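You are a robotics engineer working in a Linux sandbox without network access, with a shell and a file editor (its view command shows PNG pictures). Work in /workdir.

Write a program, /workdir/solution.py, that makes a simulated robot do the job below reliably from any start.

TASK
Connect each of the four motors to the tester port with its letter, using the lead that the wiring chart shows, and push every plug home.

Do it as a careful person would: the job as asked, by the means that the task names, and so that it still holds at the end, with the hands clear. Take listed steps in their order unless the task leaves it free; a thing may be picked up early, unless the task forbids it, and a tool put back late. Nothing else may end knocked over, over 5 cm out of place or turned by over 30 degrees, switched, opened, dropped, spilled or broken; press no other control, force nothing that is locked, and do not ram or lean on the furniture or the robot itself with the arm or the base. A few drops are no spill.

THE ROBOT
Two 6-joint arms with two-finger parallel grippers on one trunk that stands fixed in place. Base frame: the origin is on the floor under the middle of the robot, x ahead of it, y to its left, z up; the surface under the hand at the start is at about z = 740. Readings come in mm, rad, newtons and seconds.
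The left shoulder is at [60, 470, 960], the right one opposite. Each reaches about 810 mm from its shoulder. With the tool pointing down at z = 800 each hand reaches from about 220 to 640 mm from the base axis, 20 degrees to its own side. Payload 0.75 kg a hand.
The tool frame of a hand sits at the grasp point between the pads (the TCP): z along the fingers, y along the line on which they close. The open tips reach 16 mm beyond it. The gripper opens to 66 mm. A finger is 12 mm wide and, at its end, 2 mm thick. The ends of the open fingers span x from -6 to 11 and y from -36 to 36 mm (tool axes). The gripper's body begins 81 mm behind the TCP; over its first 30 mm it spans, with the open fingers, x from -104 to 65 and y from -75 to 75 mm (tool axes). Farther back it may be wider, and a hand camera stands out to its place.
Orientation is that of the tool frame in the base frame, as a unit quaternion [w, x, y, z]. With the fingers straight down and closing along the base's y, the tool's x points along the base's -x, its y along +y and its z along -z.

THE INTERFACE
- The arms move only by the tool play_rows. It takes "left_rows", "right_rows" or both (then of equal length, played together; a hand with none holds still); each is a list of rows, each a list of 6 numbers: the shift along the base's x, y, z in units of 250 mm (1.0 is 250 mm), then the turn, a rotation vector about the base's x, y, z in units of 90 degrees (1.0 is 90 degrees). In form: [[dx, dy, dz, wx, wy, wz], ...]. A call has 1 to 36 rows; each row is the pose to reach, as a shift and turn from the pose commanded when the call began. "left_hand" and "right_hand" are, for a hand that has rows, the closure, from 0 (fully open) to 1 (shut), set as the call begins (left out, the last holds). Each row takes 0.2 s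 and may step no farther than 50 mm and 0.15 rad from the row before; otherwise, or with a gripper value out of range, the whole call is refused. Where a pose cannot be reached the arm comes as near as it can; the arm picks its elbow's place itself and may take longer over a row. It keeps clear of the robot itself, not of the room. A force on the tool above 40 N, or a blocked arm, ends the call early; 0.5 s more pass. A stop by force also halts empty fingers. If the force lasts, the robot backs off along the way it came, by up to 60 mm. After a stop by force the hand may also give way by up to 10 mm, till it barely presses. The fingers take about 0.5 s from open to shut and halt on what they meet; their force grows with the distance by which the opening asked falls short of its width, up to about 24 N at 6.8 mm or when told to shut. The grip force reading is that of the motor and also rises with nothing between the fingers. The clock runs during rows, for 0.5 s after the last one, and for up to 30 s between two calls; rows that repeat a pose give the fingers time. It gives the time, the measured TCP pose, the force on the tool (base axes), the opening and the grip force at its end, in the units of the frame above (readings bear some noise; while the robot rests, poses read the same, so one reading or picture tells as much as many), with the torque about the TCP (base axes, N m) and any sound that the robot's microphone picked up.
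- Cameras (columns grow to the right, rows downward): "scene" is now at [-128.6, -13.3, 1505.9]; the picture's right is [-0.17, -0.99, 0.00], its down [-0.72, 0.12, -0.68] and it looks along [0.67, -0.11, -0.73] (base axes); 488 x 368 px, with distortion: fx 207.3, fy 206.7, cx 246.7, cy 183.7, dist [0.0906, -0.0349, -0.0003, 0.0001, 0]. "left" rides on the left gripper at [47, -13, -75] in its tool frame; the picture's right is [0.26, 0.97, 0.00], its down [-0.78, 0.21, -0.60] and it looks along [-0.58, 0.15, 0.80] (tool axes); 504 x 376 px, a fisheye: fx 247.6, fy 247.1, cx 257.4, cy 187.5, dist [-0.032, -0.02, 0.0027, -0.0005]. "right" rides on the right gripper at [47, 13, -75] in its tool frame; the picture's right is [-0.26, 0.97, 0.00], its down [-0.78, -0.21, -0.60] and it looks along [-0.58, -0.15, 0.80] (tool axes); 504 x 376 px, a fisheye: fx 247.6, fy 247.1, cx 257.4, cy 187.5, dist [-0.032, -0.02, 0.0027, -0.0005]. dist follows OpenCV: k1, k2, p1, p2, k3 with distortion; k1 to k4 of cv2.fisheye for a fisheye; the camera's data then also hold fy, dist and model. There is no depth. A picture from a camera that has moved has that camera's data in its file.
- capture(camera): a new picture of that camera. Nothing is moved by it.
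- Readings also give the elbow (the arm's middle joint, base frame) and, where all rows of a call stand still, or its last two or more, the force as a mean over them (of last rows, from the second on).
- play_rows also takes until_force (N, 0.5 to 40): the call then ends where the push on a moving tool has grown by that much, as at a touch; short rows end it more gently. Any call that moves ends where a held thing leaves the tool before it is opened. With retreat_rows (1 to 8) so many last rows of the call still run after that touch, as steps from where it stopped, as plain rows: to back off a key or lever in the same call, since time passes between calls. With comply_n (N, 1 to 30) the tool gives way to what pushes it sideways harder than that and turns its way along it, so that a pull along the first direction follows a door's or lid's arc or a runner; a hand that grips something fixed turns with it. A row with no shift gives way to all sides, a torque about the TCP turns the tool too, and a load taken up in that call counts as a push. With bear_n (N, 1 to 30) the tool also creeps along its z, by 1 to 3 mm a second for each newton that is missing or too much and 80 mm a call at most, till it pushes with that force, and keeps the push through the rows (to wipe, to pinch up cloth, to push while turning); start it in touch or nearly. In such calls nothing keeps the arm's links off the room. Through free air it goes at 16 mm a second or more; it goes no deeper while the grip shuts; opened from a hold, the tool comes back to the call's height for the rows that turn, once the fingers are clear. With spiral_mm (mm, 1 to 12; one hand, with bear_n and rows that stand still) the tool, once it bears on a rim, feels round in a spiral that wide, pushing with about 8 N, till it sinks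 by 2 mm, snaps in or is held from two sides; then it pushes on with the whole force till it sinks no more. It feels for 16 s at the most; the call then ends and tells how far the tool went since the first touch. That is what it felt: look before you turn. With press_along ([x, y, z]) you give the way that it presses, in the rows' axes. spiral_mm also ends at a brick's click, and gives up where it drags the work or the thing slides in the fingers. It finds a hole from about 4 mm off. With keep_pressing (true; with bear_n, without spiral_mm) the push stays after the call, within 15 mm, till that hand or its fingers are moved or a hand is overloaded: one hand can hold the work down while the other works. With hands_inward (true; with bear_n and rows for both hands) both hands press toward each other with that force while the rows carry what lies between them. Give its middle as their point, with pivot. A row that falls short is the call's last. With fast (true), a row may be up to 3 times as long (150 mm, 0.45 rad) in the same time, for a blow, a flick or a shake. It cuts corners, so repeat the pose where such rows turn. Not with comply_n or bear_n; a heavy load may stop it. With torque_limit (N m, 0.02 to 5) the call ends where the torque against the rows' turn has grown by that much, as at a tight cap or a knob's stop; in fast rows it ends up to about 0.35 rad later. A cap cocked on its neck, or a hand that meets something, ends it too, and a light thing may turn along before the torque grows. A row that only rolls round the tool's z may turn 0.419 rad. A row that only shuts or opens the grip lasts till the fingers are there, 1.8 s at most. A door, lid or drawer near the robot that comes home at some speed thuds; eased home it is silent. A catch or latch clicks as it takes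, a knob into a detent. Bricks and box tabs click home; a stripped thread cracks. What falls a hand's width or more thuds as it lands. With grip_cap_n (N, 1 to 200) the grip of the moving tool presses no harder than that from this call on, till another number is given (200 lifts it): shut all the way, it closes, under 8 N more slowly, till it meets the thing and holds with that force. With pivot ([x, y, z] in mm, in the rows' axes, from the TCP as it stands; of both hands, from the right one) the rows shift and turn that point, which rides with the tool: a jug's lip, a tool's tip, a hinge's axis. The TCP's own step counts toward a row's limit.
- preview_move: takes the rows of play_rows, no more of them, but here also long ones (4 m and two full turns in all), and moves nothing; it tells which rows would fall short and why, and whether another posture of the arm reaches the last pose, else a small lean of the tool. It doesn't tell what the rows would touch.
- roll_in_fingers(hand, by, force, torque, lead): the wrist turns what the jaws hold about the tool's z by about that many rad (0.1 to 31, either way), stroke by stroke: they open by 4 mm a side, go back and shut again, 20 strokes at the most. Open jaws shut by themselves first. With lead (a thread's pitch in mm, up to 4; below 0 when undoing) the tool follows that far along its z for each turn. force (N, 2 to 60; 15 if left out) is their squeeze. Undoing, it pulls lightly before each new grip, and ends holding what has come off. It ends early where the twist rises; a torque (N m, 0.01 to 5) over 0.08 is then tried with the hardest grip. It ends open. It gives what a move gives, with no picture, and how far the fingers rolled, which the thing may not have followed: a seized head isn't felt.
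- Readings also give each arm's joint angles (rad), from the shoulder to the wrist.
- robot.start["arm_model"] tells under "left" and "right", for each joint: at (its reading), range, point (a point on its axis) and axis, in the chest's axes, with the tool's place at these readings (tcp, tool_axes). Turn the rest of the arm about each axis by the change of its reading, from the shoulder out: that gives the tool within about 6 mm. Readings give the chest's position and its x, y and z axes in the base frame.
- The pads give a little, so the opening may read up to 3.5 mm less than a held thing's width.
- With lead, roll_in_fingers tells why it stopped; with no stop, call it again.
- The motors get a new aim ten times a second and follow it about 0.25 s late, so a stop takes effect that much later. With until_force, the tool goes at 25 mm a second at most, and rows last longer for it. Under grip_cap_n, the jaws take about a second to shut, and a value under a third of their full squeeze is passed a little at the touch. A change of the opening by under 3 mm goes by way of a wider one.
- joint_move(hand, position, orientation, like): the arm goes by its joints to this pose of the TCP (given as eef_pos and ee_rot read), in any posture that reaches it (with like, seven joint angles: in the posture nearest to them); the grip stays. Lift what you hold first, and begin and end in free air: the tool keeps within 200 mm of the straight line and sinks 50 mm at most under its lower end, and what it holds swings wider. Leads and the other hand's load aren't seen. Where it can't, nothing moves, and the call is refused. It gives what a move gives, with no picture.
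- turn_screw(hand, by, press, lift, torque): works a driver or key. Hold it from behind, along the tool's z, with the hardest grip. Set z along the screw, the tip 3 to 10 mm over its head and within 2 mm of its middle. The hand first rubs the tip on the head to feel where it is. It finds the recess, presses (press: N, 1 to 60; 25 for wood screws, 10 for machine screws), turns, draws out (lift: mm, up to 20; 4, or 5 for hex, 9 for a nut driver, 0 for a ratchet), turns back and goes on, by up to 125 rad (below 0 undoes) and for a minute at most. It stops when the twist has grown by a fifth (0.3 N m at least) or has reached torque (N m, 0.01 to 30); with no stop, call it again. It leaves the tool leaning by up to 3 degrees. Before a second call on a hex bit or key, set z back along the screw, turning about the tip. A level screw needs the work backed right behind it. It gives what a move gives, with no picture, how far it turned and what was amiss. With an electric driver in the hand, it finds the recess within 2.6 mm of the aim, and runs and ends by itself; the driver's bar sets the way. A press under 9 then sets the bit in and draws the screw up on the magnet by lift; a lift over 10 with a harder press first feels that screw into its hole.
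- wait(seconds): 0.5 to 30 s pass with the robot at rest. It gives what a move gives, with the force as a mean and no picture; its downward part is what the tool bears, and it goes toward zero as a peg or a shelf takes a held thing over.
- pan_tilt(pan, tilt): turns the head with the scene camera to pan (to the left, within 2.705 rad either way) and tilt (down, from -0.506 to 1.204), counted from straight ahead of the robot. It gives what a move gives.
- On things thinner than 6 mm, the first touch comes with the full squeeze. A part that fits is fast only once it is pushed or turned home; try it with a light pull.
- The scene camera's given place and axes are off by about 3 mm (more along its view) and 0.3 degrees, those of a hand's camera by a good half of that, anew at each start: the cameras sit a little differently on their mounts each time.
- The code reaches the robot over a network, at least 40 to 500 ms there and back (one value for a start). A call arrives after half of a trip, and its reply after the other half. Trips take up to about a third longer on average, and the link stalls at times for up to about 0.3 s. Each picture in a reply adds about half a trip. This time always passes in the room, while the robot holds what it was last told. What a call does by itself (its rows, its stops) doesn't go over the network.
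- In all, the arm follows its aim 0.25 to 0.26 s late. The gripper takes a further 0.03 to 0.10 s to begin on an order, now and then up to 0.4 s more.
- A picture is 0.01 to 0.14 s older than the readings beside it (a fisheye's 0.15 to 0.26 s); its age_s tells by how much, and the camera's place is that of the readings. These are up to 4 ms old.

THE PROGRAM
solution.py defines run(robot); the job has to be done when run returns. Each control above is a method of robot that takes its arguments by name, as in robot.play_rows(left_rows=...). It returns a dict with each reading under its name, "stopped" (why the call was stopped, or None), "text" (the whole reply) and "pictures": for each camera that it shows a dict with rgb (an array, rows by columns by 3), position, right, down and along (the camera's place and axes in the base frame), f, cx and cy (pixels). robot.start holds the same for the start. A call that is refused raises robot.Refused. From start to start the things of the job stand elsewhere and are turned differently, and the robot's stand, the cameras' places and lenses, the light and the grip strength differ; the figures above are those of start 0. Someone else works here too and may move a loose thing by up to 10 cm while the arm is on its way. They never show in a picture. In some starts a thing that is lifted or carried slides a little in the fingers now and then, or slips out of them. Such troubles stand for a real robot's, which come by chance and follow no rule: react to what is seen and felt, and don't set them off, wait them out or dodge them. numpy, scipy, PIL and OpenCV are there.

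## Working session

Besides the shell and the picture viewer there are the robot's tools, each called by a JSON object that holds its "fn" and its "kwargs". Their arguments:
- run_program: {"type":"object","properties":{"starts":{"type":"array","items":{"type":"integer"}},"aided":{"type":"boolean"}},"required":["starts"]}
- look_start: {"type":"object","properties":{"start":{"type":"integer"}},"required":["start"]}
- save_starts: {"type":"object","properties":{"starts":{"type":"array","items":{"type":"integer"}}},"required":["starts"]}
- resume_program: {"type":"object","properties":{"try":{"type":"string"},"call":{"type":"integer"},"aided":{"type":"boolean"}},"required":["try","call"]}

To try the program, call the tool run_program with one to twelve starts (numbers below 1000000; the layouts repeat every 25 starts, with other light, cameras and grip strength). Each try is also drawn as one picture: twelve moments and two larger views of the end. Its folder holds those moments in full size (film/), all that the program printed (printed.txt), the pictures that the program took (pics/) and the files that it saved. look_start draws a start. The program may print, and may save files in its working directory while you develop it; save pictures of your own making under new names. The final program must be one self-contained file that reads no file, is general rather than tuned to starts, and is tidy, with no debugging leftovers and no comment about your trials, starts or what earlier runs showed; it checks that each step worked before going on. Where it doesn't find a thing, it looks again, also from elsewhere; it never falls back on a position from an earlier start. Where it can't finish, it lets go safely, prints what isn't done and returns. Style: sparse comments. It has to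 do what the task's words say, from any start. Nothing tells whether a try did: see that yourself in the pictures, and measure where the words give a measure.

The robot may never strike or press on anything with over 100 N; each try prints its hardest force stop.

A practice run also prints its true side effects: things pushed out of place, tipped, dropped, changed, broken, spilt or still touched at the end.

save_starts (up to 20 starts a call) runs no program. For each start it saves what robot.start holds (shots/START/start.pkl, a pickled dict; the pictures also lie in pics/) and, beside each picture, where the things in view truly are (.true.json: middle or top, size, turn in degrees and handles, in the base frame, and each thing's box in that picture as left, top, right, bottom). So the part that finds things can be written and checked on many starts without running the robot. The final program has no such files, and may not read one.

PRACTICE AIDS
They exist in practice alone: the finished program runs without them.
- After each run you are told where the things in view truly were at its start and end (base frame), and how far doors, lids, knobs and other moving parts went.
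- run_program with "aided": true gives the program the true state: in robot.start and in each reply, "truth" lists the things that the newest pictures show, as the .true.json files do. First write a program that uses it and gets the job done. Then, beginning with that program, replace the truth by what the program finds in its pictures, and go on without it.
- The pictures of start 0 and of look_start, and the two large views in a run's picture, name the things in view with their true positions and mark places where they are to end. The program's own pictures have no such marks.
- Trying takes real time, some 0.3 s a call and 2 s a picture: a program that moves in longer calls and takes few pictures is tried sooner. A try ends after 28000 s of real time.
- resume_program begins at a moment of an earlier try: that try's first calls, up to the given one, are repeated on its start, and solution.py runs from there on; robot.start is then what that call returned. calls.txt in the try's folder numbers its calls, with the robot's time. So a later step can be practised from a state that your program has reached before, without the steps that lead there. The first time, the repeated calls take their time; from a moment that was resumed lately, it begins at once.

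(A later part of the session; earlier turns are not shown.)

```bash
cd /workdir; cat src/e_arm* src/f_room*
```

```text
# Sections through a finger: place along the tool's z, extent in x, extent outward from the pad.
FINGER = np.array([(16, -2, 7, 0, 2), (-29, -14, 19, 3.5, 15), (-44, -23, 20, 6, 27), (-47, -24, 26, 6, 26),
                   (-54, -26, 26, 7, 26), (-63, -19, 24, 8, 23), (-81, -22, 16, 7, 30)])
TIP = np.array([7.0, 0, 16])
DOWN = np.diag([-1.0, 1, -1])


def fingers(opening):
    """Both fingers as convex pieces, in the tool's axes."""
    sections = [corners((x0, y0, z), (x1, y1, z))[::2] + Y * opening / 2 for z, x0, x1, y0, y1 in FINGER]
    return [np.vstack(pair) * [1, side, 1] for pair in zip(sections, sections[1:]) for side in (-1, 1)]


def pointing(place, yaw=0, pitch=0):
    return Pose(place, rot(Z * yaw * DEG) @ rot(-Y * pitch * DEG) @ DOWN)


class Chain:
    """The kinematics of one arm, with its six moving joints."""
    USED = [0, 1, 3, 4, 5, 6]

    def __init__(self, start, side):
        model = start['arm_model'][side]
        chest = Pose(start['chest position'], np.transpose(start['chest axes']))
        self.home = np.array(model['at'])[self.USED]
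        self.limits = np.array(model['range'])[self.USED]
        self.points = chest(np.array(model['point'])[self.USED])
        self.axes = np.array([unit(chest.R @ a) for a in np.array(model['axis'])[self.USED]])
        self.tool = chest @ Pose(model['tcp'], squared_up(np.transpose(model['tool_axes'])))
        self.wrist = self.tool.inv()(self.points[4])

    def forward(self, q):
        pose = Pose((0, 0, 0))
        for axis, point, turn in zip(self.axes, self.points, q - self.home):
            R = rot(axis * turn)
            pose = pose @ Pose(point - R @ point, R)
        return pose @ self.tool

    def levers(self, q, point):
        """How each joint moves a point of the tool, in mm per rad."""
        here = self.forward(q)(point)
        return np.array([self.forward(q + 1e-4 * d)(point) - here for d in np.eye(6)]) / 1e-4

    def inverse(self, pose):
        a, (shoulder, elbow, wrist) = self.axes, self.points[[1, 2, 4]]
        upper, fore, goal = elbow - shoulder, wrist - elbow, pose(self.wrist) - shoulder
        bend = (goal @ goal - upper @ upper - fore @ fore) / (2 * norm(upper) * norm(fore))
        now = angle_about(a[2], upper, fore)
        d0 = angle_about(a[0], wrist - shoulder, goal)
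        d2 = np.sign(now) * np.arccos(np.clip(bend, -1, 1)) - now
        R0, R2 = rot(a[0] * d0), rot(a[2] * d2)
        d1 = angle_about(a[1], upper + R2 @ fore, R0.T @ goal)
        rest = (R0 @ rot(a[1] * d1) @ R2).T @ pose.R @ self.tool.R.T
        now = angle_about(a[4], a[3], a[5])
        d4 = np.sign(now) * np.arccos(np.clip(a[3] @ rest @ a[5], -1, 1)) - now
        R4 = rot(a[4] * d4)
        d3 = angle_about(a[3], R4 @ a[5], rest @ a[5])
        d5 = angle_about(a[5], a[4], (rot(a[3] * d3) @ R4).T @ rest @ a[4])
        return (self.home + [d0, d1, d2, d3, d4, d5] + np.pi) % (2 * np.pi) - np.pi

    def margin(self, q):
        """The least room left to a joint limit, a straight elbow or a straight wrist (rad)."""
        room = np.minimum(q - self.limits[:, 0], self.limits[:, 1] - q).min()
        return min(room, q[2] - 0.35, q[4] - 0.15)


class Arm:
    # Unknowns that pictures of the rig reveal: joint offsets, base shift, camera shift and turn.
    DOUBT = np.r_[0.015, 0.02, 0.025, 0.05, 0.05, 0.05, 10, 10, 4, [1.6] * 3, [0.004] * 3]
    FRICTION = np.array([0.0024, 0.003, 0.005, 0.0025, 0.004, 0.002])
    WEIGHT = np.array([0, 4.1e-5, 2.7e-5, 7e-5, 5e-5, 0])

    def __init__(self, robot, side):
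        self.robot, self.side = robot, side
        self.sign = 1 if side == 'left' else -1
        self.chain = Chain(robot.start, side)
        self.error, self.doubt = np.zeros(15), np.diag(self.DOUBT ** 2)
        self.note(robot.start)
        self.commanded, self.aim, self.fixed_at = None, self.q, self.q
        self.white, self.tips_found = None, False
        self.mount = self.read.inv() @ View(robot.start['pictures'][side]).read

    def note(self, reply):
        w, x, y, z = reply[self.side + '_ee_rot']
        self.read = Pose(reply[self.side + '_eef_pos'], Rotation.from_quat([x, y, z, w]).as_matrix())
        self.q = self.chain.inverse(self.read)
        self.force = np.array(reply[self.side + '_contact_force'], float)
        self.opening = reply[self.side + '_opening']
        self.reply = reply

    def tool_at(self, q, error=None):
        error = self.error if error is None else error
        return self.chain.forward(q + error[:6]).shifted(error[6:9])

    def camera_at(self, q, error=None):
        error = self.error if error is None else error
        return self.tool_at(q, error) @ self.mount.nudged(error[9:])

    @property
    def pose(self):
        return self.tool_at(self.q)

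    def joints_for(self, pose):
        return self.chain.inverse(pose.shifted(-self.error[6:9])) - self.error[:6]

    def look(self, rig):
        view = View(self.robot.capture(camera=self.side)['pictures'][self.side])
        self.read = view.read @ self.mount.inv()
        self.q = self.chain.inverse(self.read)
        view.pose = self.camera_at(self.q)
        view.hide([self.pose(piece) for piece in fingers(self.opening)])
        if not view.balance(rig.mat) and self.white is not None:
            view.white = self.white
        self.white = view.white
        return view

    def find_tips(self, view):
        """Corrects the camera's place on the hand by where the fingertips appear."""
        eye = self.mount.nudged(self.error[9:])
        shape = cv2.GaussianBlur(1 - np.float32(view.silhouette(fingers(self.opening), pose=eye)), (0, 0), 1.2)
        rim = cv2.GaussianBlur(shape * (1 - shape), (0, 0), 1.5) > 0.01
        tips, seen = [], []
        for tip in (TIP + Y * self.opening / 2, TIP - Y * self.opening / 2):
            uv = view.project(tip, eye)
            low, high = np.int32(uv) - 24, np.int32(uv) + 24
            scores = correlate(np.sqrt(cut(view.grey, low - 14, high + 14)) * 20, cut(shape, low, high),
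                               cut(rim, low, high) > 0)
            if best := summit(scores, 0.85):
                tips.append(tip)
                seen.append(uv + best[0])
        if len(tips) < 2:
            return False

        def misses(change):
            return (view.project(tips, self.mount.nudged((self.error + change)[9:])) - seen) / 0.5
        change, self.doubt = robust_fit(misses, np.zeros(15), self.doubt)
        self.error = self.error + change
        view.pose = self.camera_at(self.q)
        return True

    def fix(self, view, rig, rough=False):
        """Corrects the arm's model, and with it the view's pose, by the rig's marks."""
        travel = np.abs(self.q - self.fixed_at)
        doubt = self.doubt + np.diag(np.r_[0.002 ** 2 + 0.008 ** 2 * np.minimum(travel, 1), np.zeros(9)])
        change, seen = np.zeros(15), []
        for reach, least in ((None, None), (4, 0.8), (2, 0.87)):
            if reach is None:
                seen = rig.search(view, *((45, (-6, -3, 0, 3, 6)) if rough else (12, (0,))))
            else:
                seen = rig.sightings(view, reach, least)
            if len(seen) < (4 if rough else 1):
                view.pose = self.camera_at(self.q)
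                return []
            points = np.array([mark.pose.p for mark, _, _ in seen])
            uv, sigma = np.array([s[1] for s in seen]), np.array([[s[2]] for s in seen])

            def misses(change):
                return (view.project(points, self.camera_at(self.q, self.error + change)) - uv) / sigma
            change, left = robust_fit(misses, change, doubt)
            view.pose = self.camera_at(self.q, self.error + change)
        agreeing = [s[0] for s, miss in zip(seen, misses(change)) if norm(miss) < 4]
        self.error, self.doubt, self.fixed_at = self.error + change, left, self.q
        return agreeing

    def lead(self, q, way=0):
        """How far each joint has to be aimed off its goal, against weight and friction."""
        sag = self.WEIGHT * self.chain.levers(q, (0, 0, -100))[:, 2]
        return sag + way * (self.FRICTION + 0.6 * np.abs(sag))

    def sync(self):
        """Sets the commanded pose, which rows count from, to a known one."""
        self.aim = self.q + self.lead(self.q)
        self.commanded = self.chain.forward(self.aim)
        x, y, z, w = Rotation.from_matrix(self.commanded.R).as_quat()
        with suppress(self.robot.Refused):
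            self.note(self.robot.joint_move(hand=self.side, position=self.commanded.p.tolist(),
                                            orientation=[w, x, y, z], like=list(self.reply[self.side + '_joint angles'])))

    def rows(self, aims):
        rows = [np.zeros(6)]
        for q in aims:
            row = self.chain.forward(q).minus(self.commanded)
            if norm(row[3:] - rows[-1][3:]) > np.pi:
                row[3:] -= 2 * np.pi * unit(row[3:])
            rows.append(row)
        return {self.side + '_rows': (np.array(rows[1:]) / np.repeat([250, np.pi / 2], 3)).tolist()}

    def send(self, rows, opening=None, **options):
        if opening is not None:
            options[self.side + '_hand'] = float(np.clip(1 - opening / 66, 0, 1))
        try:
            self.note(self.robot.play_rows(**rows, **options))
        except self.robot.Refused as refusal:
            self.commanded = None
            raise Mishap(str(refusal)) from refusal
        if self.reply['stopped'] or 'out of reach' in self.reply['text'] or 'bear_n' in options:
            self.commanded = None

    def stay(self, **options):
        self.send({self.side + '_rows': [[0] * 6] * 3}, **options)

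    def play(self, aims, opening=None):
        """Plays rows that aim the joints at these angles."""
        self.send(self.rows(aims), opening)
        if self.reply['stopped']:
            raise Mishap(self.reply['stopped'])
        if self.commanded is None:
            self.sync()
        else:
            self.commanded, self.aim = self.chain.forward(aims[-1]), aims[-1]

    def would_reach(self, path):
        if self.commanded is None:
            self.sync()
        picked = [path[i] for i in np.unique(np.linspace(0, len(path) - 1, 30).astype(int))]
        return 'would fall short' not in self.robot.preview_move(**self.rows(picked))['text']

    def spaced(self, a, b, pace):
        """Joint angles from a to b, close enough together for rows."""
        move = self.chain.forward(b).minus(self.chain.forward(a))
        count = int(max(norm(move[:3]) / pace, norm(move[3:]) / 0.11, np.abs(b - a).max() / 0.16)) + 1
        if count == 1:
            return [b]
        stops = np.linspace(a, b, count + 1)
        return [q for c, d in zip(stops, stops[1:]) for q in self.spaced(c, d, 1.15 * pace if pace < 38 else pace)]

    def follow(self, path, pace=30, opening=None):
        """Goes through joint angles."""
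        if self.commanded is None:
            self.sync()
        aims, way, last = [self.aim], np.zeros(6), self.q
        for q in [q for a, b in zip([self.q] + path, path) for q in self.spaced(a, b, pace)]:
            moving = np.abs(q - last) > 0.0007
            way, last = np.where(moving, np.sign(q - last), way), np.where(moving, q, last)
            aims += self.spaced(aims[-1], q + self.lead(q, 0.9 * way), 48)
        for i in range(1, len(aims), 26):
            self.play(aims[i:i + 26], opening)
        if norm(self.pose.p - self.tool_at(path[-1]).p) > 25:
            self.commanded = None
            raise Mishap(f'the {self.side} hand fell short of its goal')

    def line(self, *goals):
        """Joint angles along straight lines of the tool."""
        path, start = [], self.pose
        for goal in goals:
            move = goal.minus(start)
            count = int(max(norm(move[:3]) / 30, norm(move[3:]) / 0.1)) + 1
            path += [self.joints_for(start.nudged(move * (i + 1) / count)) for i in range(count)]
            start = goal
        return path

    def move(self, *goals, **options):
        self.follow(self.line(*goals), **options)

    def approach(self, goal, run_up, within):
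        """Comes to the goal with every joint in motion, and does so again if friction has left the tool off it."""
        q, trim = self.joints_for(goal), np.zeros(6)
        back = self.joints_for(goal.shifted(run_up)) - q
        back = np.sign(back) * np.maximum(np.abs(back), self.FRICTION / within)
        for _ in range(5):
            self.follow([q + trim + back], 12)
            self.follow([q + trim], 4)
            miss = goal.p - self.pose.p
            if norm(miss - unit(run_up) * (miss @ unit(run_up))) < within:
                break
            trim += 0.8 * (q - self.q)

    def sweep(self, start, goal, arch):
        """Joint angles that turn the wrist evenly while the tool follows an arch to the goal."""
        end, origin = self.joints_for(goal), self.tool_at(start).p
        count = int(max(norm(goal.p - origin) / 40, np.abs(end - start).max() / 0.25)) + 2
        path, bend = [], np.zeros(6)
        for t in np.arange(1, count) / count:
            point = origin + t * (goal.p - origin) + np.sin(np.pi * t) * arch
            for _ in range(4):
                q = start + t * (end - start) + bend
                J = self.chain.levers(q, (0, 0, 0))[:3]
                bend[:3] += np.linalg.solve(J @ J.T + 900 * np.eye(3), J @ (point - self.tool_at(q).p))
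            path.append(start + t * (end - start) + bend)
        return path + [end]


HOUSING = np.vstack([lattice((-27, -75, -111), (27, 75, -81), 15), lattice((35, -30, -100), (70, 30, -68), 15),
                     lattice((-104, -30, -150), (-45, 30, -108), 20), lattice((-45, -45, -240), (45, 45, -111), 30)])
FINGER_SKIN = np.array([(x, y, z) for z in [*range(16, -30, -4), *range(-30, -82, -10)]
                        for x0, x1, *ys in [[np.interp(-z, -FINGER[:, 0], column) for column in FINGER.T[1:]]]
                        for x in np.linspace(x0, x1, 4) for y in ys])


def hold(tilt, twist=0, lean=0):
    """The tool in the axes of a lying plug that it grips by the sides, its fingers tilted toward the nose."""
    R = rot(Z * twist * DEG) @ rot(X * lean * DEG) @ rot(-Y * tilt * DEG) @ DOWN
    height = 4.5 * abs(R[2, 0]) + 11 * abs(R[2, 1]) - 4
    return Pose([4.4 * R[0, 2] - 4.5, 0, height] - R @ [2.5, 0, 16], R)


def stretch(points):
    """Where to pinch a piece of cable that these points outline, or None if they form no thin line."""
    if len(points) < 7:
        return None
    spread, axes = np.linalg.eigh(np.cov(points[:, :2].T))
    if spread[0] > 6 or spread[1] < 45:
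        return None
    return lying(points.mean(0), np.arctan2(axes[1, 1], axes[0, 1])) @ Pose((4.5, 0, -2.5))


def locate_cable(view, colour, expected):
    grid = expected(lattice((-20, -14, -1), (11, 14, -1), 1))
    found = stretch(grid[view.sample(view.share(colour), view.project(grid)) > 0.5])
    if found and found.R[:, 0] @ expected.R[:, 0] < 0:
        return found @ Pose(-9 * X, rot(np.pi * Z))
    return found


def locate_plug(view, colour, expected):
    found = find_plugs(view, colour, expected.p[:2] - 30, expected.p[:2] + 30)
    if not found or found[0][0] < 0.7:
        return None
    pose, length = fit_plug(view, colour, found[0][1], (5, 5, 1.5, 1, 1, 8))
    pose = pose if length > 30 else found[0][1]
    return lying(pose.p, heading(pose)).shifted(Z * np.clip(pose.p[2] - TABLE - 6, -0.5, 3))


def crowding(view, colour, pose):
    """The area, in square mm, of other leads that seem to lie where the fingers will take a plug."""
    zone = view.silhouette([pose(corners((-14, -13, -5), (7, 13, 6)))]) & view.clear
    others = sum(view.share(other)[zone] for other in LEADS if other != colour)
    return (others > 0.4).sum() * (norm(pose.p - view.pose.p) / view.f[0]) ** 2


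def gap(points, pose, low, high):
    """How far the nearest of the points is from a box."""
    local = pose.inv()(points)
    return np.linalg.norm(np.maximum(np.maximum(low - local, local - high), 0), axis=1).min()


class Room:
    """What the hands have to keep clear of."""

    def __init__(self, rig):
        self.rig, self.seated = rig, {}
        boxes = [((-38, -100, 0), (36, 100, PORT_Z)), ((62, -400, 0), (300, 400, 300))]
        for y in MOTOR_Y:
            boxes += [((SOCKET_X, y - 26, 0), (23, y + 26, 68)), ((-24, y - 24, 68), (24, y + 24, 94))]
        self.fixed = [(rig.pose, np.array(low), np.array(high)) for low, high in boxes]

    def unplugged(self, colour):
        return 2 - list(self.seated.values()).count(colour)

    def seated_plugs(self):
        return [self.rig.mouth(site) @ SEATED for site in self.seated]

    def clearance(self, tool, opening, plugs=(), load=None):
        """The room left round a hand, and round the plug that it carries by this hold."""
        skin = FINGER_SKIN + Y * opening / 2
        slim = tool(np.vstack([skin, skin * [1, -1, 1]] + ([load.inv()(np.vstack([NOSE, BODY]))] if load else [])))
        bulky = tool(HOUSING)
        boxes = self.fixed + [(plug, BODY_LOW - [6, 0, 0], BODY_HIGH + [6, 0, 0]) for plug in [*self.seated_plugs(), *plugs]]
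        return min(bulky[:, 2].min() - TABLE - 4, *(min(gap(slim, *box), gap(bulky, *box) - 4) for box in boxes))


Plug = namedtuple('Plug', 'colour pose score crowding')


class Bench:
    """The loose plugs and the cables on the mat."""
    LOW, HIGH, PITCH = np.array([170.0, -480]), np.array([540.0, 480]), 3.0

    def __init__(self, room, views):
        self.room, self.plugs, self.cables = room, [], {}
        xs, ys = (np.arange(a, b, self.PITCH) for a, b in zip(self.LOW, self.HIGH))
        self.grid = np.dstack([*np.meshgrid(xs, ys), np.full((len(ys), len(xs)), TABLE + 3)])
        for view in views:
            view.hide([plug(BODY) for plug in room.seated_plugs()])
        uvs = [view.project(self.grid) for view in views]
        unseen = [~view.sees(self.grid) for view in views]
        for colour in LEADS:
            maps = [view.sample(view.share(colour), uv) > 0.3 for view, uv in zip(views, uvs)]
            near = [cv2.dilate(np.uint8(m), np.ones((5, 5))) > 0 for m in maps]
            self.cables[colour] = (np.any([m & ~u for m, u in zip(maps, unseen)], 0)
                                   & np.all([n | u for n, u in zip(near, unseen)], 0))
            self.plugs += self.loose(colour, views)

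    def loose(self, colour, views):
        missing = self.room.unplugged(colour)
        found = [Plug(colour, pose, score, crowding(view, colour, pose)) for view in views if missing
                 for score, pose in find_plugs(view, colour, self.LOW, self.HIGH) if score > 0.6]
        found.sort(key=lambda plug: -plug.score)
        return [a for n, a in enumerate(found) if all(norm(a.pose.p - b.pose.p) > 24 for b in found[:n])][:missing]

    def plugs_but(self, pose):
        return [plug.pose for plug in self.plugs if plug.pose is not pose]

    def clutter(self, colour, pose, rim):
        """The area, in square mm, of other leads within a rim round a plug."""
        others = np.any([cable for other, cable in self.cables.items() if other != colour], 0)
        local = pose.inv()(self.grid[others])[:, :2]
        return ((local > BODY_LOW[:2] - rim) & (local < BODY_HIGH[:2] + rim)).all(1).sum() * self.PITCH ** 2

    def other_end(self, colour, plug):
        """Where the lead's other plug is, if that is known."""
        ends = [self.room.rig.mouth(site) for site, seated in self.room.seated.items() if seated == colour]
        ends += [other.pose for other in self.plugs if other.colour == colour and other is not plug]
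        return ends[0].p if ends else None

    def stretches(self, colour):
        """Places where a lead's cable lies straight and by itself."""
        points, found = self.grid[self.cables[colour]], []
        for point in points[::3]:
            pose = stretch(points[np.linalg.norm(points - point, axis=1) < 18])
            if pose and all(norm(pose.p - other.p) > 12 for other in found) and not self.clutter(colour, pose, 2):
                found.append(pose)
        return found
```

```bash
cd /workdir; cat src/g_plan* src/z_job*
```

```text
OPEN, AJAR, SHUT = 66, 26, 0
PLUG_WIDTH, CABLE_WIDTH = (14.0, 18.0), (0.5, 6.5)
TILTS = {'motor': (35, 28, 41, 20, 14), 'port': (36, 41)}
SLACK_LEAD = 320
Grasp = namedtuple('Grasp', 'arm tilt twist lean')
Step = namedtuple('Step', 'colour place grasp site spot by_cable', defaults=(None, None, False))


def hover(tool):
    return (tool @ Pose(-20 * Z)).shifted(25 * Z)


def standoff(mouth, grip):
    return mouth @ TOUCHING @ Pose(-18 * X) @ grip @ Pose(-30 * Z)


def bearing(direction):
    return np.arctan2(direction[1], direction[0])


def heading(pose):
    return bearing(pose.R[:, 0])


def apart(a, b):
    return abs((a - b + np.pi) % (2 * np.pi) - np.pi)


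def leeway(arm, *poses):
    """The least joint margin at these neighbouring poses of the tool."""
    q = np.array([arm.joints_for(pose) for pose in poses])
    return -1 if np.ptp(q, axis=0).max() > 1.5 else min(map(arm.chain.margin, q))


class Planner:
    """Chooses which plug to take next, with which hand, and where to."""

    def __init__(self, arms, room, wiring):
        self.arms, self.room, self.rig, self.wiring = arms, room, room.rig, wiring
        self.setbacks = []

    def open_sites(self, colour):
        sites = [self.rig.site(kind, self.wiring[colour]) for kind in ('motor', 'port')]
        return [site for site in sites if site not in self.room.seated]

    def can_insert(self, arm, site, grip, least=0.06):
        mouth = self.rig.mouth(site)
        return (leeway(arm, standoff(mouth, grip), mouth @ SEATED @ grip) > least
                and self.room.clearance(mouth @ SEATED @ grip, PLUG_WIDTH[1]) > 0.5)

    def can_take(self, grasp, pose, others=(), least=0.07):
        tool = pose @ hold(*grasp[1:])
        return (leeway(grasp.arm, hover(tool), tool, tool.shifted(50 * Z)) > least
                and all(self.room.clearance(t, AJAR, others) > 2.5 for t in (tool, tool.shifted(14 * Z), hover(tool))))

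    def inserters(self, site):
        options = [(arm, tilt) for tilt in TILTS[site.kind] for arm in self.arms]
        return [(arm, tilt) for arm, tilt in options if self.can_insert(arm, site, hold(tilt))]

    def tries(self, colour, pose):
        return sum(failed == colour and norm(place - pose.p) < 25 for failed, place in self.setbacks)

    def before_motor(self, site, pose):
        x, y, _ = self.rig.mouth(site).inv()(pose.p)
        return site.kind == 'motor' and x > -100 and abs(y) < 45

    def cost(self, bench, plug, site):
        """Motors come first, then the ports that other leads will arch over."""
        motor = self.rig.site('motor', self.wiring[plug.colour])
        ends = [other for other in bench.plugs if other.colour == plug.colour]
        nearer = min(ends, key=lambda end: norm(end.pose.p - self.rig.mouth(motor).p))
        cost = 2 * sum(self.before_motor(site, other.pose) for other in bench.plugs if other is not plug)
        if motor not in self.room.seated:
            return cost + 4 * (plug is not nearer or site != motor) + 2 * ((plug is nearer) != (site == motor))
        span = sorted([PORT_Y[site.index], MOTOR_Y[motor.index]])
        return cost + 1.5 + 2 * sum(span[0] < PORT_Y[s.index] < span[1] for s in SITES[4:] if s not in self.room.seated)

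    def steps(self, bench):
        """The steps that could be taken next, the most promising first."""
        options = []
        for plug in bench.plugs:
            colour, tries = plug.colour, self.tries(plug.colour, plug.pose)
            doubt = (min(plug.crowding / 30, 2.5) + 10 * max(0.85 - plug.score, 0)
                     + 1.2 * tries - plug.pose.p[0] / 500)
            costs = {site: self.cost(bench, plug, site) for site in self.open_sites(colour)}
            for site, cost in costs.items():
                options.append((doubt + cost + 0.6 * tries, self.insertions, plug, site))
                options.append((doubt + cost + 0.4, self.relocations, plug, site))
            site = min(costs, key=costs.get)
            if self.rig.pose.inv()(plug.pose.p)[0] > -85 or any(self.before_motor(s, plug.pose) for s in SITES):
                if costs[site] < 1:
                    options.append((doubt - 1.2, self.insertions, plug, site))
                options.append((doubt - 1, self.relocations, plug, site))
                options.append((doubt - 0.6 - 0.3 * tries, self.tows, plug, colour))
            options.append((doubt + costs[site] + 1.6 - 0.7 * tries, self.tows, plug, colour))
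        for colour in LEADS:
            if sum(plug.colour == colour for plug in bench.plugs) < self.room.unplugged(colour):
                options.append((9, self.tows, None, colour))
        for _, kind, *details in sorted(options, key=lambda option: option[0]):
            yield from islice(kind(bench, *details), 6)

    def insertions(self, bench, plug, site):
        for least, twist, (arm, tilt) in product((0.15, 0.07), (0, 8, -8), self.inserters(site)):
            grasp = Grasp(arm, tilt, twist, 0)
            if self.can_take(grasp, plug.pose, bench.plugs_but(plug.pose), least):
                yield Step(plug.colour, plug.pose, grasp, site)

    def moves(self, place, spots, obstacles, leans):
        """Grasps that can shift something from its place to one of the spots: cost, grasp and spot."""
        options = []
        for lean, twist, tilt, arm in product(leans, (0, 180), (0, 15, -15, 30, -30), self.arms):
            grasp, grip = Grasp(arm, tilt, twist, lean), hold(tilt, twist, lean)
            if options and abs(lean) > abs(options[0][1].lean):
                break
            if self.can_take(grasp, place, obstacles):
                roll = arm.joints_for(place @ grip)[5]
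                fitting = ((cost, spot) for cost, spot in spots if abs(arm.joints_for(spot @ grip)[5] - roll) < 3.3
                           and self.can_take(grasp, spot, obstacles, 0.1))
                for cost, spot in islice(fitting, 1):
                    cost += abs(tilt) / 100 + twist / 900 + 4 * max(0.2 - leeway(arm, place @ grip), 0)
                    options.append((cost, grasp, spot))
        return sorted(options, key=lambda option: option[0])

    def free_places(self):
        return [place for place in lattice((270, -270, TABLE), (420, 270, TABLE), 30)
                if not any(self.before_motor(site, Pose(place)) for site in SITES)]

    def relocations(self, bench, plug, site):
        """Ways to lay a plug where a hand that reaches its socket can take it."""
        takers = [(arm, hover(hold(tilt))) for arm, tilt in self.inserters(site) if tilt == TILTS[site.kind][0]]
        anchor, spots = bench.other_end(plug.colour, plug), []
        anchor = plug.pose(-SLACK_LEAD * X) if anchor is None else anchor
        for place in self.free_places():
            if 50 < norm(place - plug.pose.p) and norm(place - anchor) < SLACK_LEAD:
                cost = norm(place - plug.pose.p) / 250 + min(bench.clutter(plug.colour, Pose(place + 4.5 * X), 22) / 60, 3)
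                spots += [(cost + apart(h, bearing(place - anchor)) + 0.3 * apart(h, heading(plug.pose)), lying(place, h))
                          for h in np.arange(-180, 180, 20) * DEG
                          if any(all(leeway(arm, lying(place, h + turn) @ grip) > 0.2 for turn in (-0.35, 0.35))
                                 for arm, grip in takers)]
        spots.sort(key=lambda spot: spot[0])
        for _, grasp, spot in self.moves(plug.pose, spots, bench.plugs_but(plug.pose), (0, 12, -12, 22, -22)):
            yield Step(plug.colour, plug.pose, grasp, spot=spot)

    def tows(self, bench, plug, colour):
        """Ways to draw a plug that cannot be taken, or is not seen, into the open by its cable."""
        anchor, stretches = bench.other_end(colour, plug), bench.stretches(colour)
        if not stretches or (plug is None and anchor is None):
            return
        end = plug.pose.p if plug else max((s.p for s in stretches), key=lambda p: norm(p - anchor))
        tied = self.room.unplugged(colour) == 1
        for place in sorted(stretches, key=lambda s: abs(norm(s.p - end) - 45) + 60 * self.tries(colour, s))[:12]:
            tail, spots = norm(place.p - end) + (0 if plug else 40), []
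            for goal in self.free_places():
                trailing = goal + unit(end - goal) * tail
                if norm(end - goal) > tail + 50 and not (tied and norm(goal - anchor) > SLACK_LEAD - tail):
                    turn = (bearing(end - goal) - heading(place) + np.pi / 2) % np.pi - np.pi / 2
                    spots.append((max(trailing[0] - 420, 0) / 20 + abs(trailing[1]) / 400 + norm(goal - place.p) / 200,
                                  lying(goal, heading(place) + turn)))
            spots.sort(key=lambda spot: spot[0])
            for _, grasp, spot in self.moves(place, spots, bench.plugs_but(None), (0,))[:2]:
                yield Step(colour, place, grasp, spot=spot, by_cable=True)


ARCHES = [30 * Z, 70 * Z, 50 * Z - 60 * X, 110 * Z - 40 * X, 80 * Z - 130 * X, 0 * Z]


class Job:
    def __init__(self, robot):
        self.robot = robot
        self.arms = [Arm(robot, 'left'), Arm(robot, 'right')]
        self.rig = self.room = self.planner = None
        self.held = None

    def do(self):
        self.locate_rig()
        for arm in self.arms:
            self.calibrate(arm)
        if len(self.rig.letters) < len(SITES):
            raise Mishap('the letters on the motors and ports could not be read')
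        self.planner = Planner(self.arms, self.room, self.read_wiring())
        idle = 0
        for _ in range(45):
            if len(self.room.seated) == len(SITES):
                return
            bench = self.survey(idle)
            step = next((step for step in self.planner.steps(bench) if self.permitted(step)), None)
            idle = 0 if step else idle + 1
            if step:
                self.attempt(step, bench)
            elif idle > 4:
                raise Mishap('no remaining plug can be found or reached')

    def name(self, site):
        return f'{site.kind} {self.rig.letters[site]}'

    def route(self, arm, goal):
        load = self.held[1] if self.held else None

        def clearance(tool):
            return self.room.clearance(tool, arm.opening, load=load) if self.room else 99
        wanted, options = min(25, clearance(arm.pose) - 1, clearance(goal) - 1), []
        for arch in ARCHES:
            path = arm.sweep(arm.q, goal, arch)
            if min(map(arm.chain.margin, path)) > min(0.03, arm.chain.margin(arm.q)):
                options.append((min(clearance(arm.tool_at(q)) for q in path), path))
                if options[-1][0] >= wanted:
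                    break
        room, path = max(options, key=lambda option: option[0], default=(0, None))
        return path if path and room >= min(6, wanted) else None

    def travel(self, arm, goal, opening=None):
        path = self.route(arm, goal)
        if path is None:
            raise Mishap(f'there is no clear way for the {arm.side} hand')
        arm.follow(path, 22 if self.held else 36, opening)

    def park(self, arm, variant=0):
        """Lifts a hand to where it is out of the way and overlooks its half of the mat."""
        x, y, z, yaw = [(330, 270, 1030, 95), (400, 230, 980, 110), (290, 330, 1000, 60)][variant % 3]
        middle = self.rig.pose.p[1] if self.rig else 0
        goal = pointing((x, arm.sign * y + 0.5 * middle, z), -arm.sign * yaw, -8)
        if norm(arm.pose.p - goal.p) > 15:
            self.travel(arm, goal, OPEN)

    def locate_rig(self):
        for arm in self.arms:
            self.park(arm)
        for variant, pan in enumerate((0, 0.25, -0.25)):
            for arm in self.arms:
                self.park(arm, variant)
            self.robot.pan_tilt(pan=pan, tilt=0.85)
            view = View(self.robot.capture(camera='scene')['pictures']['scene'])
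            view.balance(lattice((250, -250, TABLE), (450, 250, TABLE), 10))
            if pose := find_rig(view):
                self.rig = Rig(pose)
                self.room = Room(self.rig)
                return
        raise Mishap('the motors and the tester were not found')

    def calibrate(self, arm):
        """Shows the rig to a hand's camera from several sides, and reads the letters meanwhile."""
        fixes = 0
        for x, y, z, yaw, pitch in [(-100, 70, 120, 0, 25), (-120, 175, 90, 0, 35), (-110, 20, 115, -10, 25),
                                    (-130, 130, 130, -20, 25), (-120, 210, 100, -20, 30), (-90, 110, 110, 10, 20)]:
            goal = self.rig.pose @ pointing((x, arm.sign * y, z), arm.sign * yaw, pitch)
            if leeway(arm, goal) < 0.1:
                continue
            self.travel(arm, goal, OPEN)
            view = arm.look(self.rig)
            if arm.fix(view, self.rig, rough=fixes < 2):
                fixes += 1
                if self.rig.read(view):
                    arm.fix(view, self.rig)
            unread = arm is self.arms[-1] and len(self.rig.letters) < len(SITES)
            if fixes >= 3 and not unread:
                break
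        self.park(arm)
        if fixes < 2:
            raise Mishap(f'the {arm.side} camera does not recognise the rig')

    def read_wiring(self):
        arm, evidence = self.arms[0], {colour: np.zeros(4) for colour in LEADS}
        for x, y, z, yaw in [(-190, 140, 260, -22), (-160, 140, 270, -36), (-160, 160, 250, -10), (-220, 200, 300, -30)]:
            self.travel(arm, self.rig.pose @ pointing((x, y, z), yaw, 15), OPEN)
            for colour, scores in read_chart(arm.look(self.rig), self.rig).items():
                evidence[colour] = max(evidence[colour], scores, key=distinctness)
            if letters := assign(list(evidence.values())):
                print('chart:', ', '.join(f'{colour} lead for {letter}' for colour, letter in zip(LEADS, letters)))
                return dict(zip(LEADS, letters))
        raise Mishap('the wiring chart could not be read')

    def see(self, arm):
        view = arm.look(self.rig)
        if self.held:
            plug = arm.pose @ self.held[1].inv()
            view.hide([plug(BODY), plug(NOSE), plug(BOOT)], 5)
        arm.fix(view, self.rig)
        return view

    def survey(self, variant):
        for arm in self.arms:
            self.park(arm, variant)
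        return Bench(self.room, [self.see(arm) for arm in self.arms])

    def permitted(self, step):
        """Whether the robot's own body leaves the hand room to take the plug."""
        arm, tool = step.grasp.arm, step.place @ hold(*step.grasp[1:])
        path = self.route(arm, hover(tool))
        return bool(path) and arm.would_reach(path + [arm.joints_for(tool.shifted(-6 * X))])

    def attempt(self, step, bench):
        arm = step.grasp.arm
        try:
            self.take(step, bench)
            if step.site:
                self.insert(arm, step.site)
            else:
                self.lay_down(arm, step.spot)
        except Mishap as mishap:
            print(f'{step.colour} lead: {mishap}')
            self.planner.setbacks.append((step.colour, step.place.p))
            self.recover(arm)

    def take(self, step, bench):
        grasp, place = step.grasp, step.place
        arm, grip = grasp.arm, hold(*grasp[1:])
        self.travel(arm, hover(place @ grip), AJAR)
        for _ in range(3):
            view = self.see(arm)
            arm.tips_found = arm.tips_found or arm.find_tips(view)
            expected, place = place, (locate_cable if step.by_cable else locate_plug)(view, step.colour, place)
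            if place is None:
                raise Mishap('it is no longer where it was seen')
            if not self.planner.can_take(grasp, place, bench.plugs_but(step.place), 0.02):
                raise Mishap('it cannot be taken as it lies')
            if norm(place.p - expected.p) < 12 and apart(heading(place), heading(expected)) < 20 * DEG:
                break
            arm.move(hover(place @ grip))
        if not step.by_cable and crowding(view, step.colour, place) > 20 * (1 + self.planner.tries(step.colour, place)) ** 1.5:
            raise Mishap('another lead lies against its plug')
        arm.approach(place @ grip, 14 * Z, 1.5)
        arm.stay(opening=SHUT)
        low, high = CABLE_WIDTH if step.by_cable else PLUG_WIDTH
        if not low < arm.opening < high + abs(grasp.lean) / 8:
            raise Mishap(f'the fingers closed to {arm.opening} mm')
        self.held = step.colour, hold(grasp.tilt) if step.site else grip
        arm.move(arm.pose.shifted((45 if step.site else 25) * Z), pace=12)

    def lay_down(self, arm, spot):
        tool = spot @ self.held[1]
        self.travel(arm, tool.shifted(30 * Z))
        arm.move(tool.shifted(0.5 * Z), pace=8)
        self.let_go(arm)
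        arm.move(arm.pose.shifted(45 * Z), pace=15)

    def let_go(self, arm):
        arm.stay(opening=AJAR)
        self.held = None

    def study_grip(self, arm, site):
        """Measures how the plug sits in the fingers, and where the hand is."""
        colour, grip = self.held
        view = self.see(arm)
        pose, length = fit_plug(view, colour, arm.pose @ grip.inv(), (3, 2, 3, 2, 6, 3))
        if length < 40:
            raise Mishap('the plug does not sit in the fingers as it should')
        self.held = colour, pose.inv() @ arm.pose
        if not self.planner.can_insert(arm, site, self.held[1], 0.02):
            raise Mishap('the plug has shifted too far in the fingers')
        return self.held[1]

    def insert(self, arm, site):
        colour, grip = self.held
        mouth = self.rig.mouth(site)
        axis = mouth.R[:, 0]
        self.travel(arm, standoff(mouth, grip))
        for spiral in (4, 6, 4, 7):
            grip = self.study_grip(arm, site)
            arm.move(mouth @ TOUCHING @ Pose(-8 * X) @ grip, pace=12)
            grip = self.study_grip(arm, site)
            arm.approach(mouth @ TOUCHING @ Pose(-2.5 * X) @ grip, -9 * axis, 0.45)
            arm.stay(bear_n=15, spiral_mm=spiral, press_along=axis.tolist())
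            if 'snap' in arm.reply.get('heard', ''):
                self.room.seated[site] = colour
                self.let_go(arm)
                arm.move(arm.pose @ Pose(-45 * Z), pace=12)
                self.see(arm)
                print(f'{colour} lead: home in {self.name(site)}')
                return
            arm.move(arm.pose.shifted(-15 * axis), standoff(mouth, grip), pace=10)
        raise Mishap(f'the plug did not go into {self.name(site)}')

    def recover(self, arm):
        """Lays down what the hand still holds, and lifts it clear."""
        for _ in range(3):
            try:
                if self.held and arm.opening > 0.8:
                    here = arm.pose @ self.held[1].inv()
                    place = np.minimum(here.p, self.rig.pose.p[0] - 130 + 1e4 * (Y + Z))
                    spots = [lying(place + arm.sign * y * Y, h * DEG) for y in (0, 60) for h in (0, -45, 45, -90, 90)]
                    self.lay_down(arm, max(spots, key=lambda spot: min(leeway(arm, spot @ self.held[1]), 0.2)))
                else:
                    self.let_go(arm)
                    arm.move((arm.pose @ Pose(-20 * Z)).shifted(20 * Z), pace=12)
                return self.park(arm)
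            except Mishap as mishap:
                print(f'while backing out: {mishap}')


def run(robot):
    job = Job(robot)
    try:
        job.do()
    except Mishap as mishap:
        print(f'stopping: {mishap}')
    for arm in job.arms:
        with suppress(Mishap):
            job.park(arm)
```

```bash
cd /workdir; cat dev/mk.sh dev/dbg2.py dev/lib.py dev/sm.py dev/lay.py; ls dev; ls runs | tail -20; nproc
```

```text
#!/bin/bash
# usage: mk.sh [d] [exp file]   (d = with tracing)
cd /workdir; cat src/[a-z]_*.py > solution.py
if [ "$1" = d ]; then cat dev/dbg2.py $2 >> solution.py; fi
python3 -m py_compile solution.py && wc -l solution.py


# ---- development tracing ----
import pickle, time, traceback, sys, types
np.set_printoptions(suppress=True, linewidth=190, precision=1)
LOG = []
class Spy:
    def __init__(s, robot):
        s._r = robot; s.start = robot.start; s.Refused = robot.Refused; s.truth = robot.start.get('truth'); s.n = 0; s.t = 0
        LOG.append(('start', {}, robot.start))
    def __getattr__(s, name):
        def call(**kw):
            r = getattr(s._r, name)(**kw); s.n += 1
            if r.get('truth') is not None: s.truth = r['truth']
            s.t = r.get('time_s', s.t)
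            LOG.append((name, kw, r))
            known = ('time_s', 'left_', 'right_', 'chest', 'head pan', 'left joints', 'right joints', 'taken', 'stops so')
            ex = [l[:200] for l in r.get('text', '').split('\n') if l and not l.startswith(known)]
            if ex and not (name == 'preview_move' and 'short' not in ex[0]): say('  !', name, ex)
            return r
        return call
SPY = None
TRACE = open('trace.txt', 'w')
_print = print
def say(*a): _print(f'[{SPY.n} {SPY.t:.0f}s]', *a, file=TRACE, flush=True)
def print(*a): say('>>', *a)
def hd(p): return np.r_[p.p, heading(p) / DEG].round().astype(int).tolist()
def tp(colour): return [(*map(int, t['centre']), int((t['yaw'] + 270) % 360 - 180), t['tilt']) for t in SPY.truth or [] if t['name'] == colour + ' motor plug']
def df(a, b):
    d = (b.inv() @ a).minus(Pose((0, 0, 0))); return np.r_[d[:3], d[3:] / DEG]
VIEWS = []
def wrap(owner, name, after=None, before=None):
    f = owner[name] if isinstance(owner, dict) else getattr(owner, name)
    def g(*a, **k):
        pre = before(*a, **k) if before else None
        r = f(*a, **k)
        if after: after(r, pre, *a, **k)
        return r
    owner.__setitem__(name, g) if isinstance(owner, dict) else setattr(owner, name, g)
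G = globals()
def _fix(r, pre, arm, view, rig, **k):
    d = arm.pose.minus(pre); say('  fix', arm.side, len(r), np.r_[d[:3], d[3:] / DEG])
    VIEWS.append((len(LOG) - 1, arm.side, view.pose.p, view.pose.R, arm.pose.p, arm.pose.R, arm.opening, view.white))
wrap(Arm, 'fix', _fix, lambda arm, *a, **k: arm.pose)
wrap(Arm, 'find_tips', lambda r, pre, arm, v: say('  tips', r, arm.error[9:12]))
def _ap(r, pre, arm, g, run_up, w):
    q = arm.joints_for(g); u = unit(run_up); out = []
    for name, kw, rep in LOG[pre + 2::2]:
        a = Arm.__new__(Arm); a.side, a.chain, a.error = arm.side, arm.chain, arm.error; a.note(rep); m = a.pose.p - g.p
        out.append(round(norm(m - u * (m @ u)), 1))
    say('  approach', out, arm.pose.p - g.p, 'F', arm.force)
wrap(Arm, 'approach', _ap, lambda *a: SPY.n)
wrap(Arm, 'stay', lambda r, pre, arm, **k: say('  stay', {a: b for a, b in k.items() if a != 'press_along'}, 'opening', arm.opening, 'moved', arm.pose.p - pre.p), lambda arm, **k: arm.pose)
wrap(G, 'find_rig', lambda r, pre, v: say('rig', r and hd(r)))
wrap(G, 'fit_plug', lambda r, pre, v, c, prior, *a, **k: say('  fit', r[1], df(r[0], prior), 'at', r[0].p, tp(c)))
def _lg(job, arm):
    if job.held and 'snap' in arm.reply.get('heard', ''):
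        site = list(job.room.seated)[-1]; mouth = job.rig.mouth(site); say('  NOSE', site.kind, arm.side, (mouth.inv() @ arm.pose @ job.held[1].inv() @ TOUCHING.inv()).p)
        e = arm.error, arm.doubt, arm.fixed_at
        v = job.see(arm); pose, n = fit_plug(v, job.held[0], arm.pose @ job.held[1].inv(), (3, 2, 3, 2, 6, 3))
        say('  SEATED', site.kind, arm.side, df(pose, mouth @ SEATED), n)
        arm.error, arm.doubt, arm.fixed_at = e
wrap(Job, 'let_go', None, _lg)
wrap(G, 'crowding', lambda r, pre, v, c, p: norm(p.p - v.pose.p) < 190 and say('  crowding', int(r)))
def _bench(r, pre, b, *a):
    for c in LEADS: say('  bench', c, [(round(p.score, 2), hd(p.pose), int(p.crowding)) for p in b.plugs if p.colour == c], tp(c))
wrap(Bench, '__init__', _bench)
def _att(job, step, bench):
    keep(job)
    say('STEP', step.colour, 'CABLE' * step.by_cable, hd(step.place), step.grasp.arm.side, step.grasp[1:], step.site and job.name(step.site), step.spot and hd(step.spot))
wrap(Job, 'attempt', None, _att)
_m = sys.modules['solmod'] = types.ModuleType('solmod')
for _k, _c in list(G.items()):
    if isinstance(_c, type) and _c.__module__ == __name__: _c.__module__ = 'solmod'; setattr(_m, _k, _c)
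SAVED = {}
def keep(job):
    SAVED[SPY.n] = pickle.dumps(dict(arms=[{k: v for k, v in a.__dict__.items() if k != 'robot'} for a in job.arms], rig=job.rig.pose, letters=job.rig.letters,
                                     seated=job.room.seated, wiring=job.planner.wiring, setbacks=job.planner.setbacks))
_run = run
def run(robot):
    global SPY
    SPY = Spy(robot); t0 = time.process_time()
    try:
        _run(SPY)
    except Exception:
        say(traceback.format_exc()); _print('CRASH')
    finally:
        say('END cpu', round(time.process_time() - t0))
        pickle.dump(LOG, open('log.pkl', 'wb')); pickle.dump(SAVED, open('state.pkl', 'wb')); pickle.dump(VIEWS, open('views.pkl', 'wb'))
import glob,pickle,json,time,sys
for _f in sorted(glob.glob('/workdir/src/[a-z]_*.py')): exec(compile(open(_f).read(),_f,'exec'))
np.set_printoptions(suppress=True,linewidth=170,precision=2)
def start(s): return pickle.load(open(f'/workdir/shots/{s}/start.pkl','rb'))
def truth(s):
    T={}
    for c in ['scene','left','right']:
        for t in json.load(open(f'/workdir/shots/{s}/pics/000_{c}.true.json'))['things']: T[(t['name'],tuple(t['centre']))]=t
    return list(T.values())
def rig_dy(s):
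    for t in truth(s):
        if t['name']=='fan bridge': return t['centre'][1]+470
    return {2:50,5:0,15:0,12:-50,1:100}.get(s)
def std_rig(dy):
    r=Rig(Pose((541.7,-11+dy,740)))
    for i in range(4): r.name(Site('port',i),'XYZE'[i]); r.name(Site('motor',i),'YXEZ'[i])
    return r
def draw_plug(im,view,pose,k=1,col=(255,0,255),off=(0,0)):
    for B in (corners(BODY_LOW,BODY_HIGH),NOSE,BOOT):
        uv=((view.project(pose(B))-off+.5)*k-.5)
        cv2.polylines(im,[cv2.convexHull(np.int32(uv*8))],True,col,1,cv2.LINE_AA,3)
def crop(v,c,half=50,k=6,gamma=0.6):
    off=np.int32(c)-half; im=cut(np.float32(255*(v.rgb/255)**gamma),off,off+2*half)
    return np.ascontiguousarray(np.uint8(np.clip(cv2.resize(im,None,fx=k,fy=k,interpolation=cv2.INTER_CUBIC),0,255))[...,::-1]),off

import types
def load_run(run):
    m=sys.modules['solmod']=types.ModuleType('solmod')
    for k,c in list(globals().items()):
        if isinstance(c,type): setattr(m,k,c)
    d=f'/workdir/runs/{run}/'
    LOG=pickle.load(open(d+'log.pkl','rb')); V=pickle.load(open(d+'views.pkl','rb')); S={k:pickle.loads(v) for k,v in pickle.load(open(d+'state.pkl','rb')).items()}
    s0=S[min(S)]; rig=Rig(s0['rig'])
    for site,l in s0['letters'].items(): rig.name(site,l)
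    views={}
    for n,side,cp,cR,tp,tR,op,white in V:
        v=View(LOG[n][2]['pictures'][side]); v.pose=Pose(cp,cR); v.white=white; v.tool=Pose(tp,tR); v.opening=op; v.side=side; v.n=n
        v.hide([v.tool(p) for p in fingers(op)]); views[n]=v
    return LOG,views,S,rig
def big(v,k=2,gamma=0.7):
    return np.ascontiguousarray(np.uint8(np.clip(cv2.resize(np.float32(255*(v.rgb/255)**gamma),None,fx=k,fy=k,interpolation=cv2.INTER_CUBIC),0,255))[...,::-1])
def outl(im,mask,k,col):
    cs,_=cv2.findContours(cv2.resize(np.uint8(mask),None,fx=k,fy=k,interpolation=cv2.INTER_NEAREST),cv2.RETR_LIST,cv2.CHAIN_APPROX_NONE); cv2.drawContours(im,cs,-1,col,1)
import re,sys,glob
# compact story of each try
for pat in sys.argv[1:]:
  for d in sorted(glob.glob(f'/workdir/runs/{pat}*'),key=lambda d:int(d.split('start')[1])):
    out=[]
    for l in open(d+'/trace.txt'):
        m=re.match(r'\[(\d+) (\d+)s\] (.*)',l)
        if not m:
            if 'Error' in l: out.append(l.strip())
            continue
        n,t,x=m.groups(); x=x.strip()
        if x.startswith('STEP'):
            k=re.match(r'STEP (\w)\w+ (\w*) *\[.*?\] (\w)\w+ \(.*?\) (\w+ ?\w?)',x)
            out.append(f"\n  {n}:{k[1]}{k[3].upper()} {k[2]}{'move' if k[4].startswith('None') else k[4]}")
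        elif 'since the first touch' in x: out.append('+' if 'snap' in x else 'MISS')
        elif x.startswith('>>') and 'home in' not in x and 'chart' not in x: out.append(f'<{n} {x[3:110]}>')
        elif x.startswith('!') and 'preview' not in x and 'out of reach' not in x: out.append(f'!{n} {x[2:90]}')
        elif x.startswith('END'): out.append(f'\n  END {t}s')
    s=' '.join(out); s=re.sub(r'(\+|move) \n ',r'\1',s)
    print(d.split('/')[-1],s)
exec(open('/workdir/dev/lib.py').read())
for s in range(20):
    dy=rig_dy(s); T=truth(s)
    print('start',s,'dy',dy)
    for c in LEADS:
        ps=sorted([t for t in T if t['name']==c+' motor plug'],key=lambda t:-t['centre'][1])
        print('   ',c.ljust(7),[(int(t['centre'][0]),int(t['centre'][1]),int(t['centre'][2]),int((t['yaw']+90+180)%360-180)) for t in ps])
ba0.py
ba1.py
base.py
cam.py
col.py
dbg.py
dbg2.py
e1.py
e2.py
e3.py
e4.py
e5.py
fm.py
kin.py
lay.py
lib.py
mk.sh
mont.py
off.py
plot.py
rig.py
sm.py
t1.py
t10.py
t11.py
t12.py
t13.py
t14.py
t15.py
t16.py
t17.py
t18.py
t19.py
t2.py
t20.py
t21.py
t22.py
t3.py
t4.py
t5.py
t6.py
t7.py
t8.py
t9.py
x1.py
014_start0
015_start12
015_start2
016_start12
017_start12
018_start2
019_start12
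020_start2
021_start12
022_start2
023_start12
023_start2
024_start0
024_start1
024_start3
024_start4
024_start5
024_start6
024_start7
024_start8
2
```

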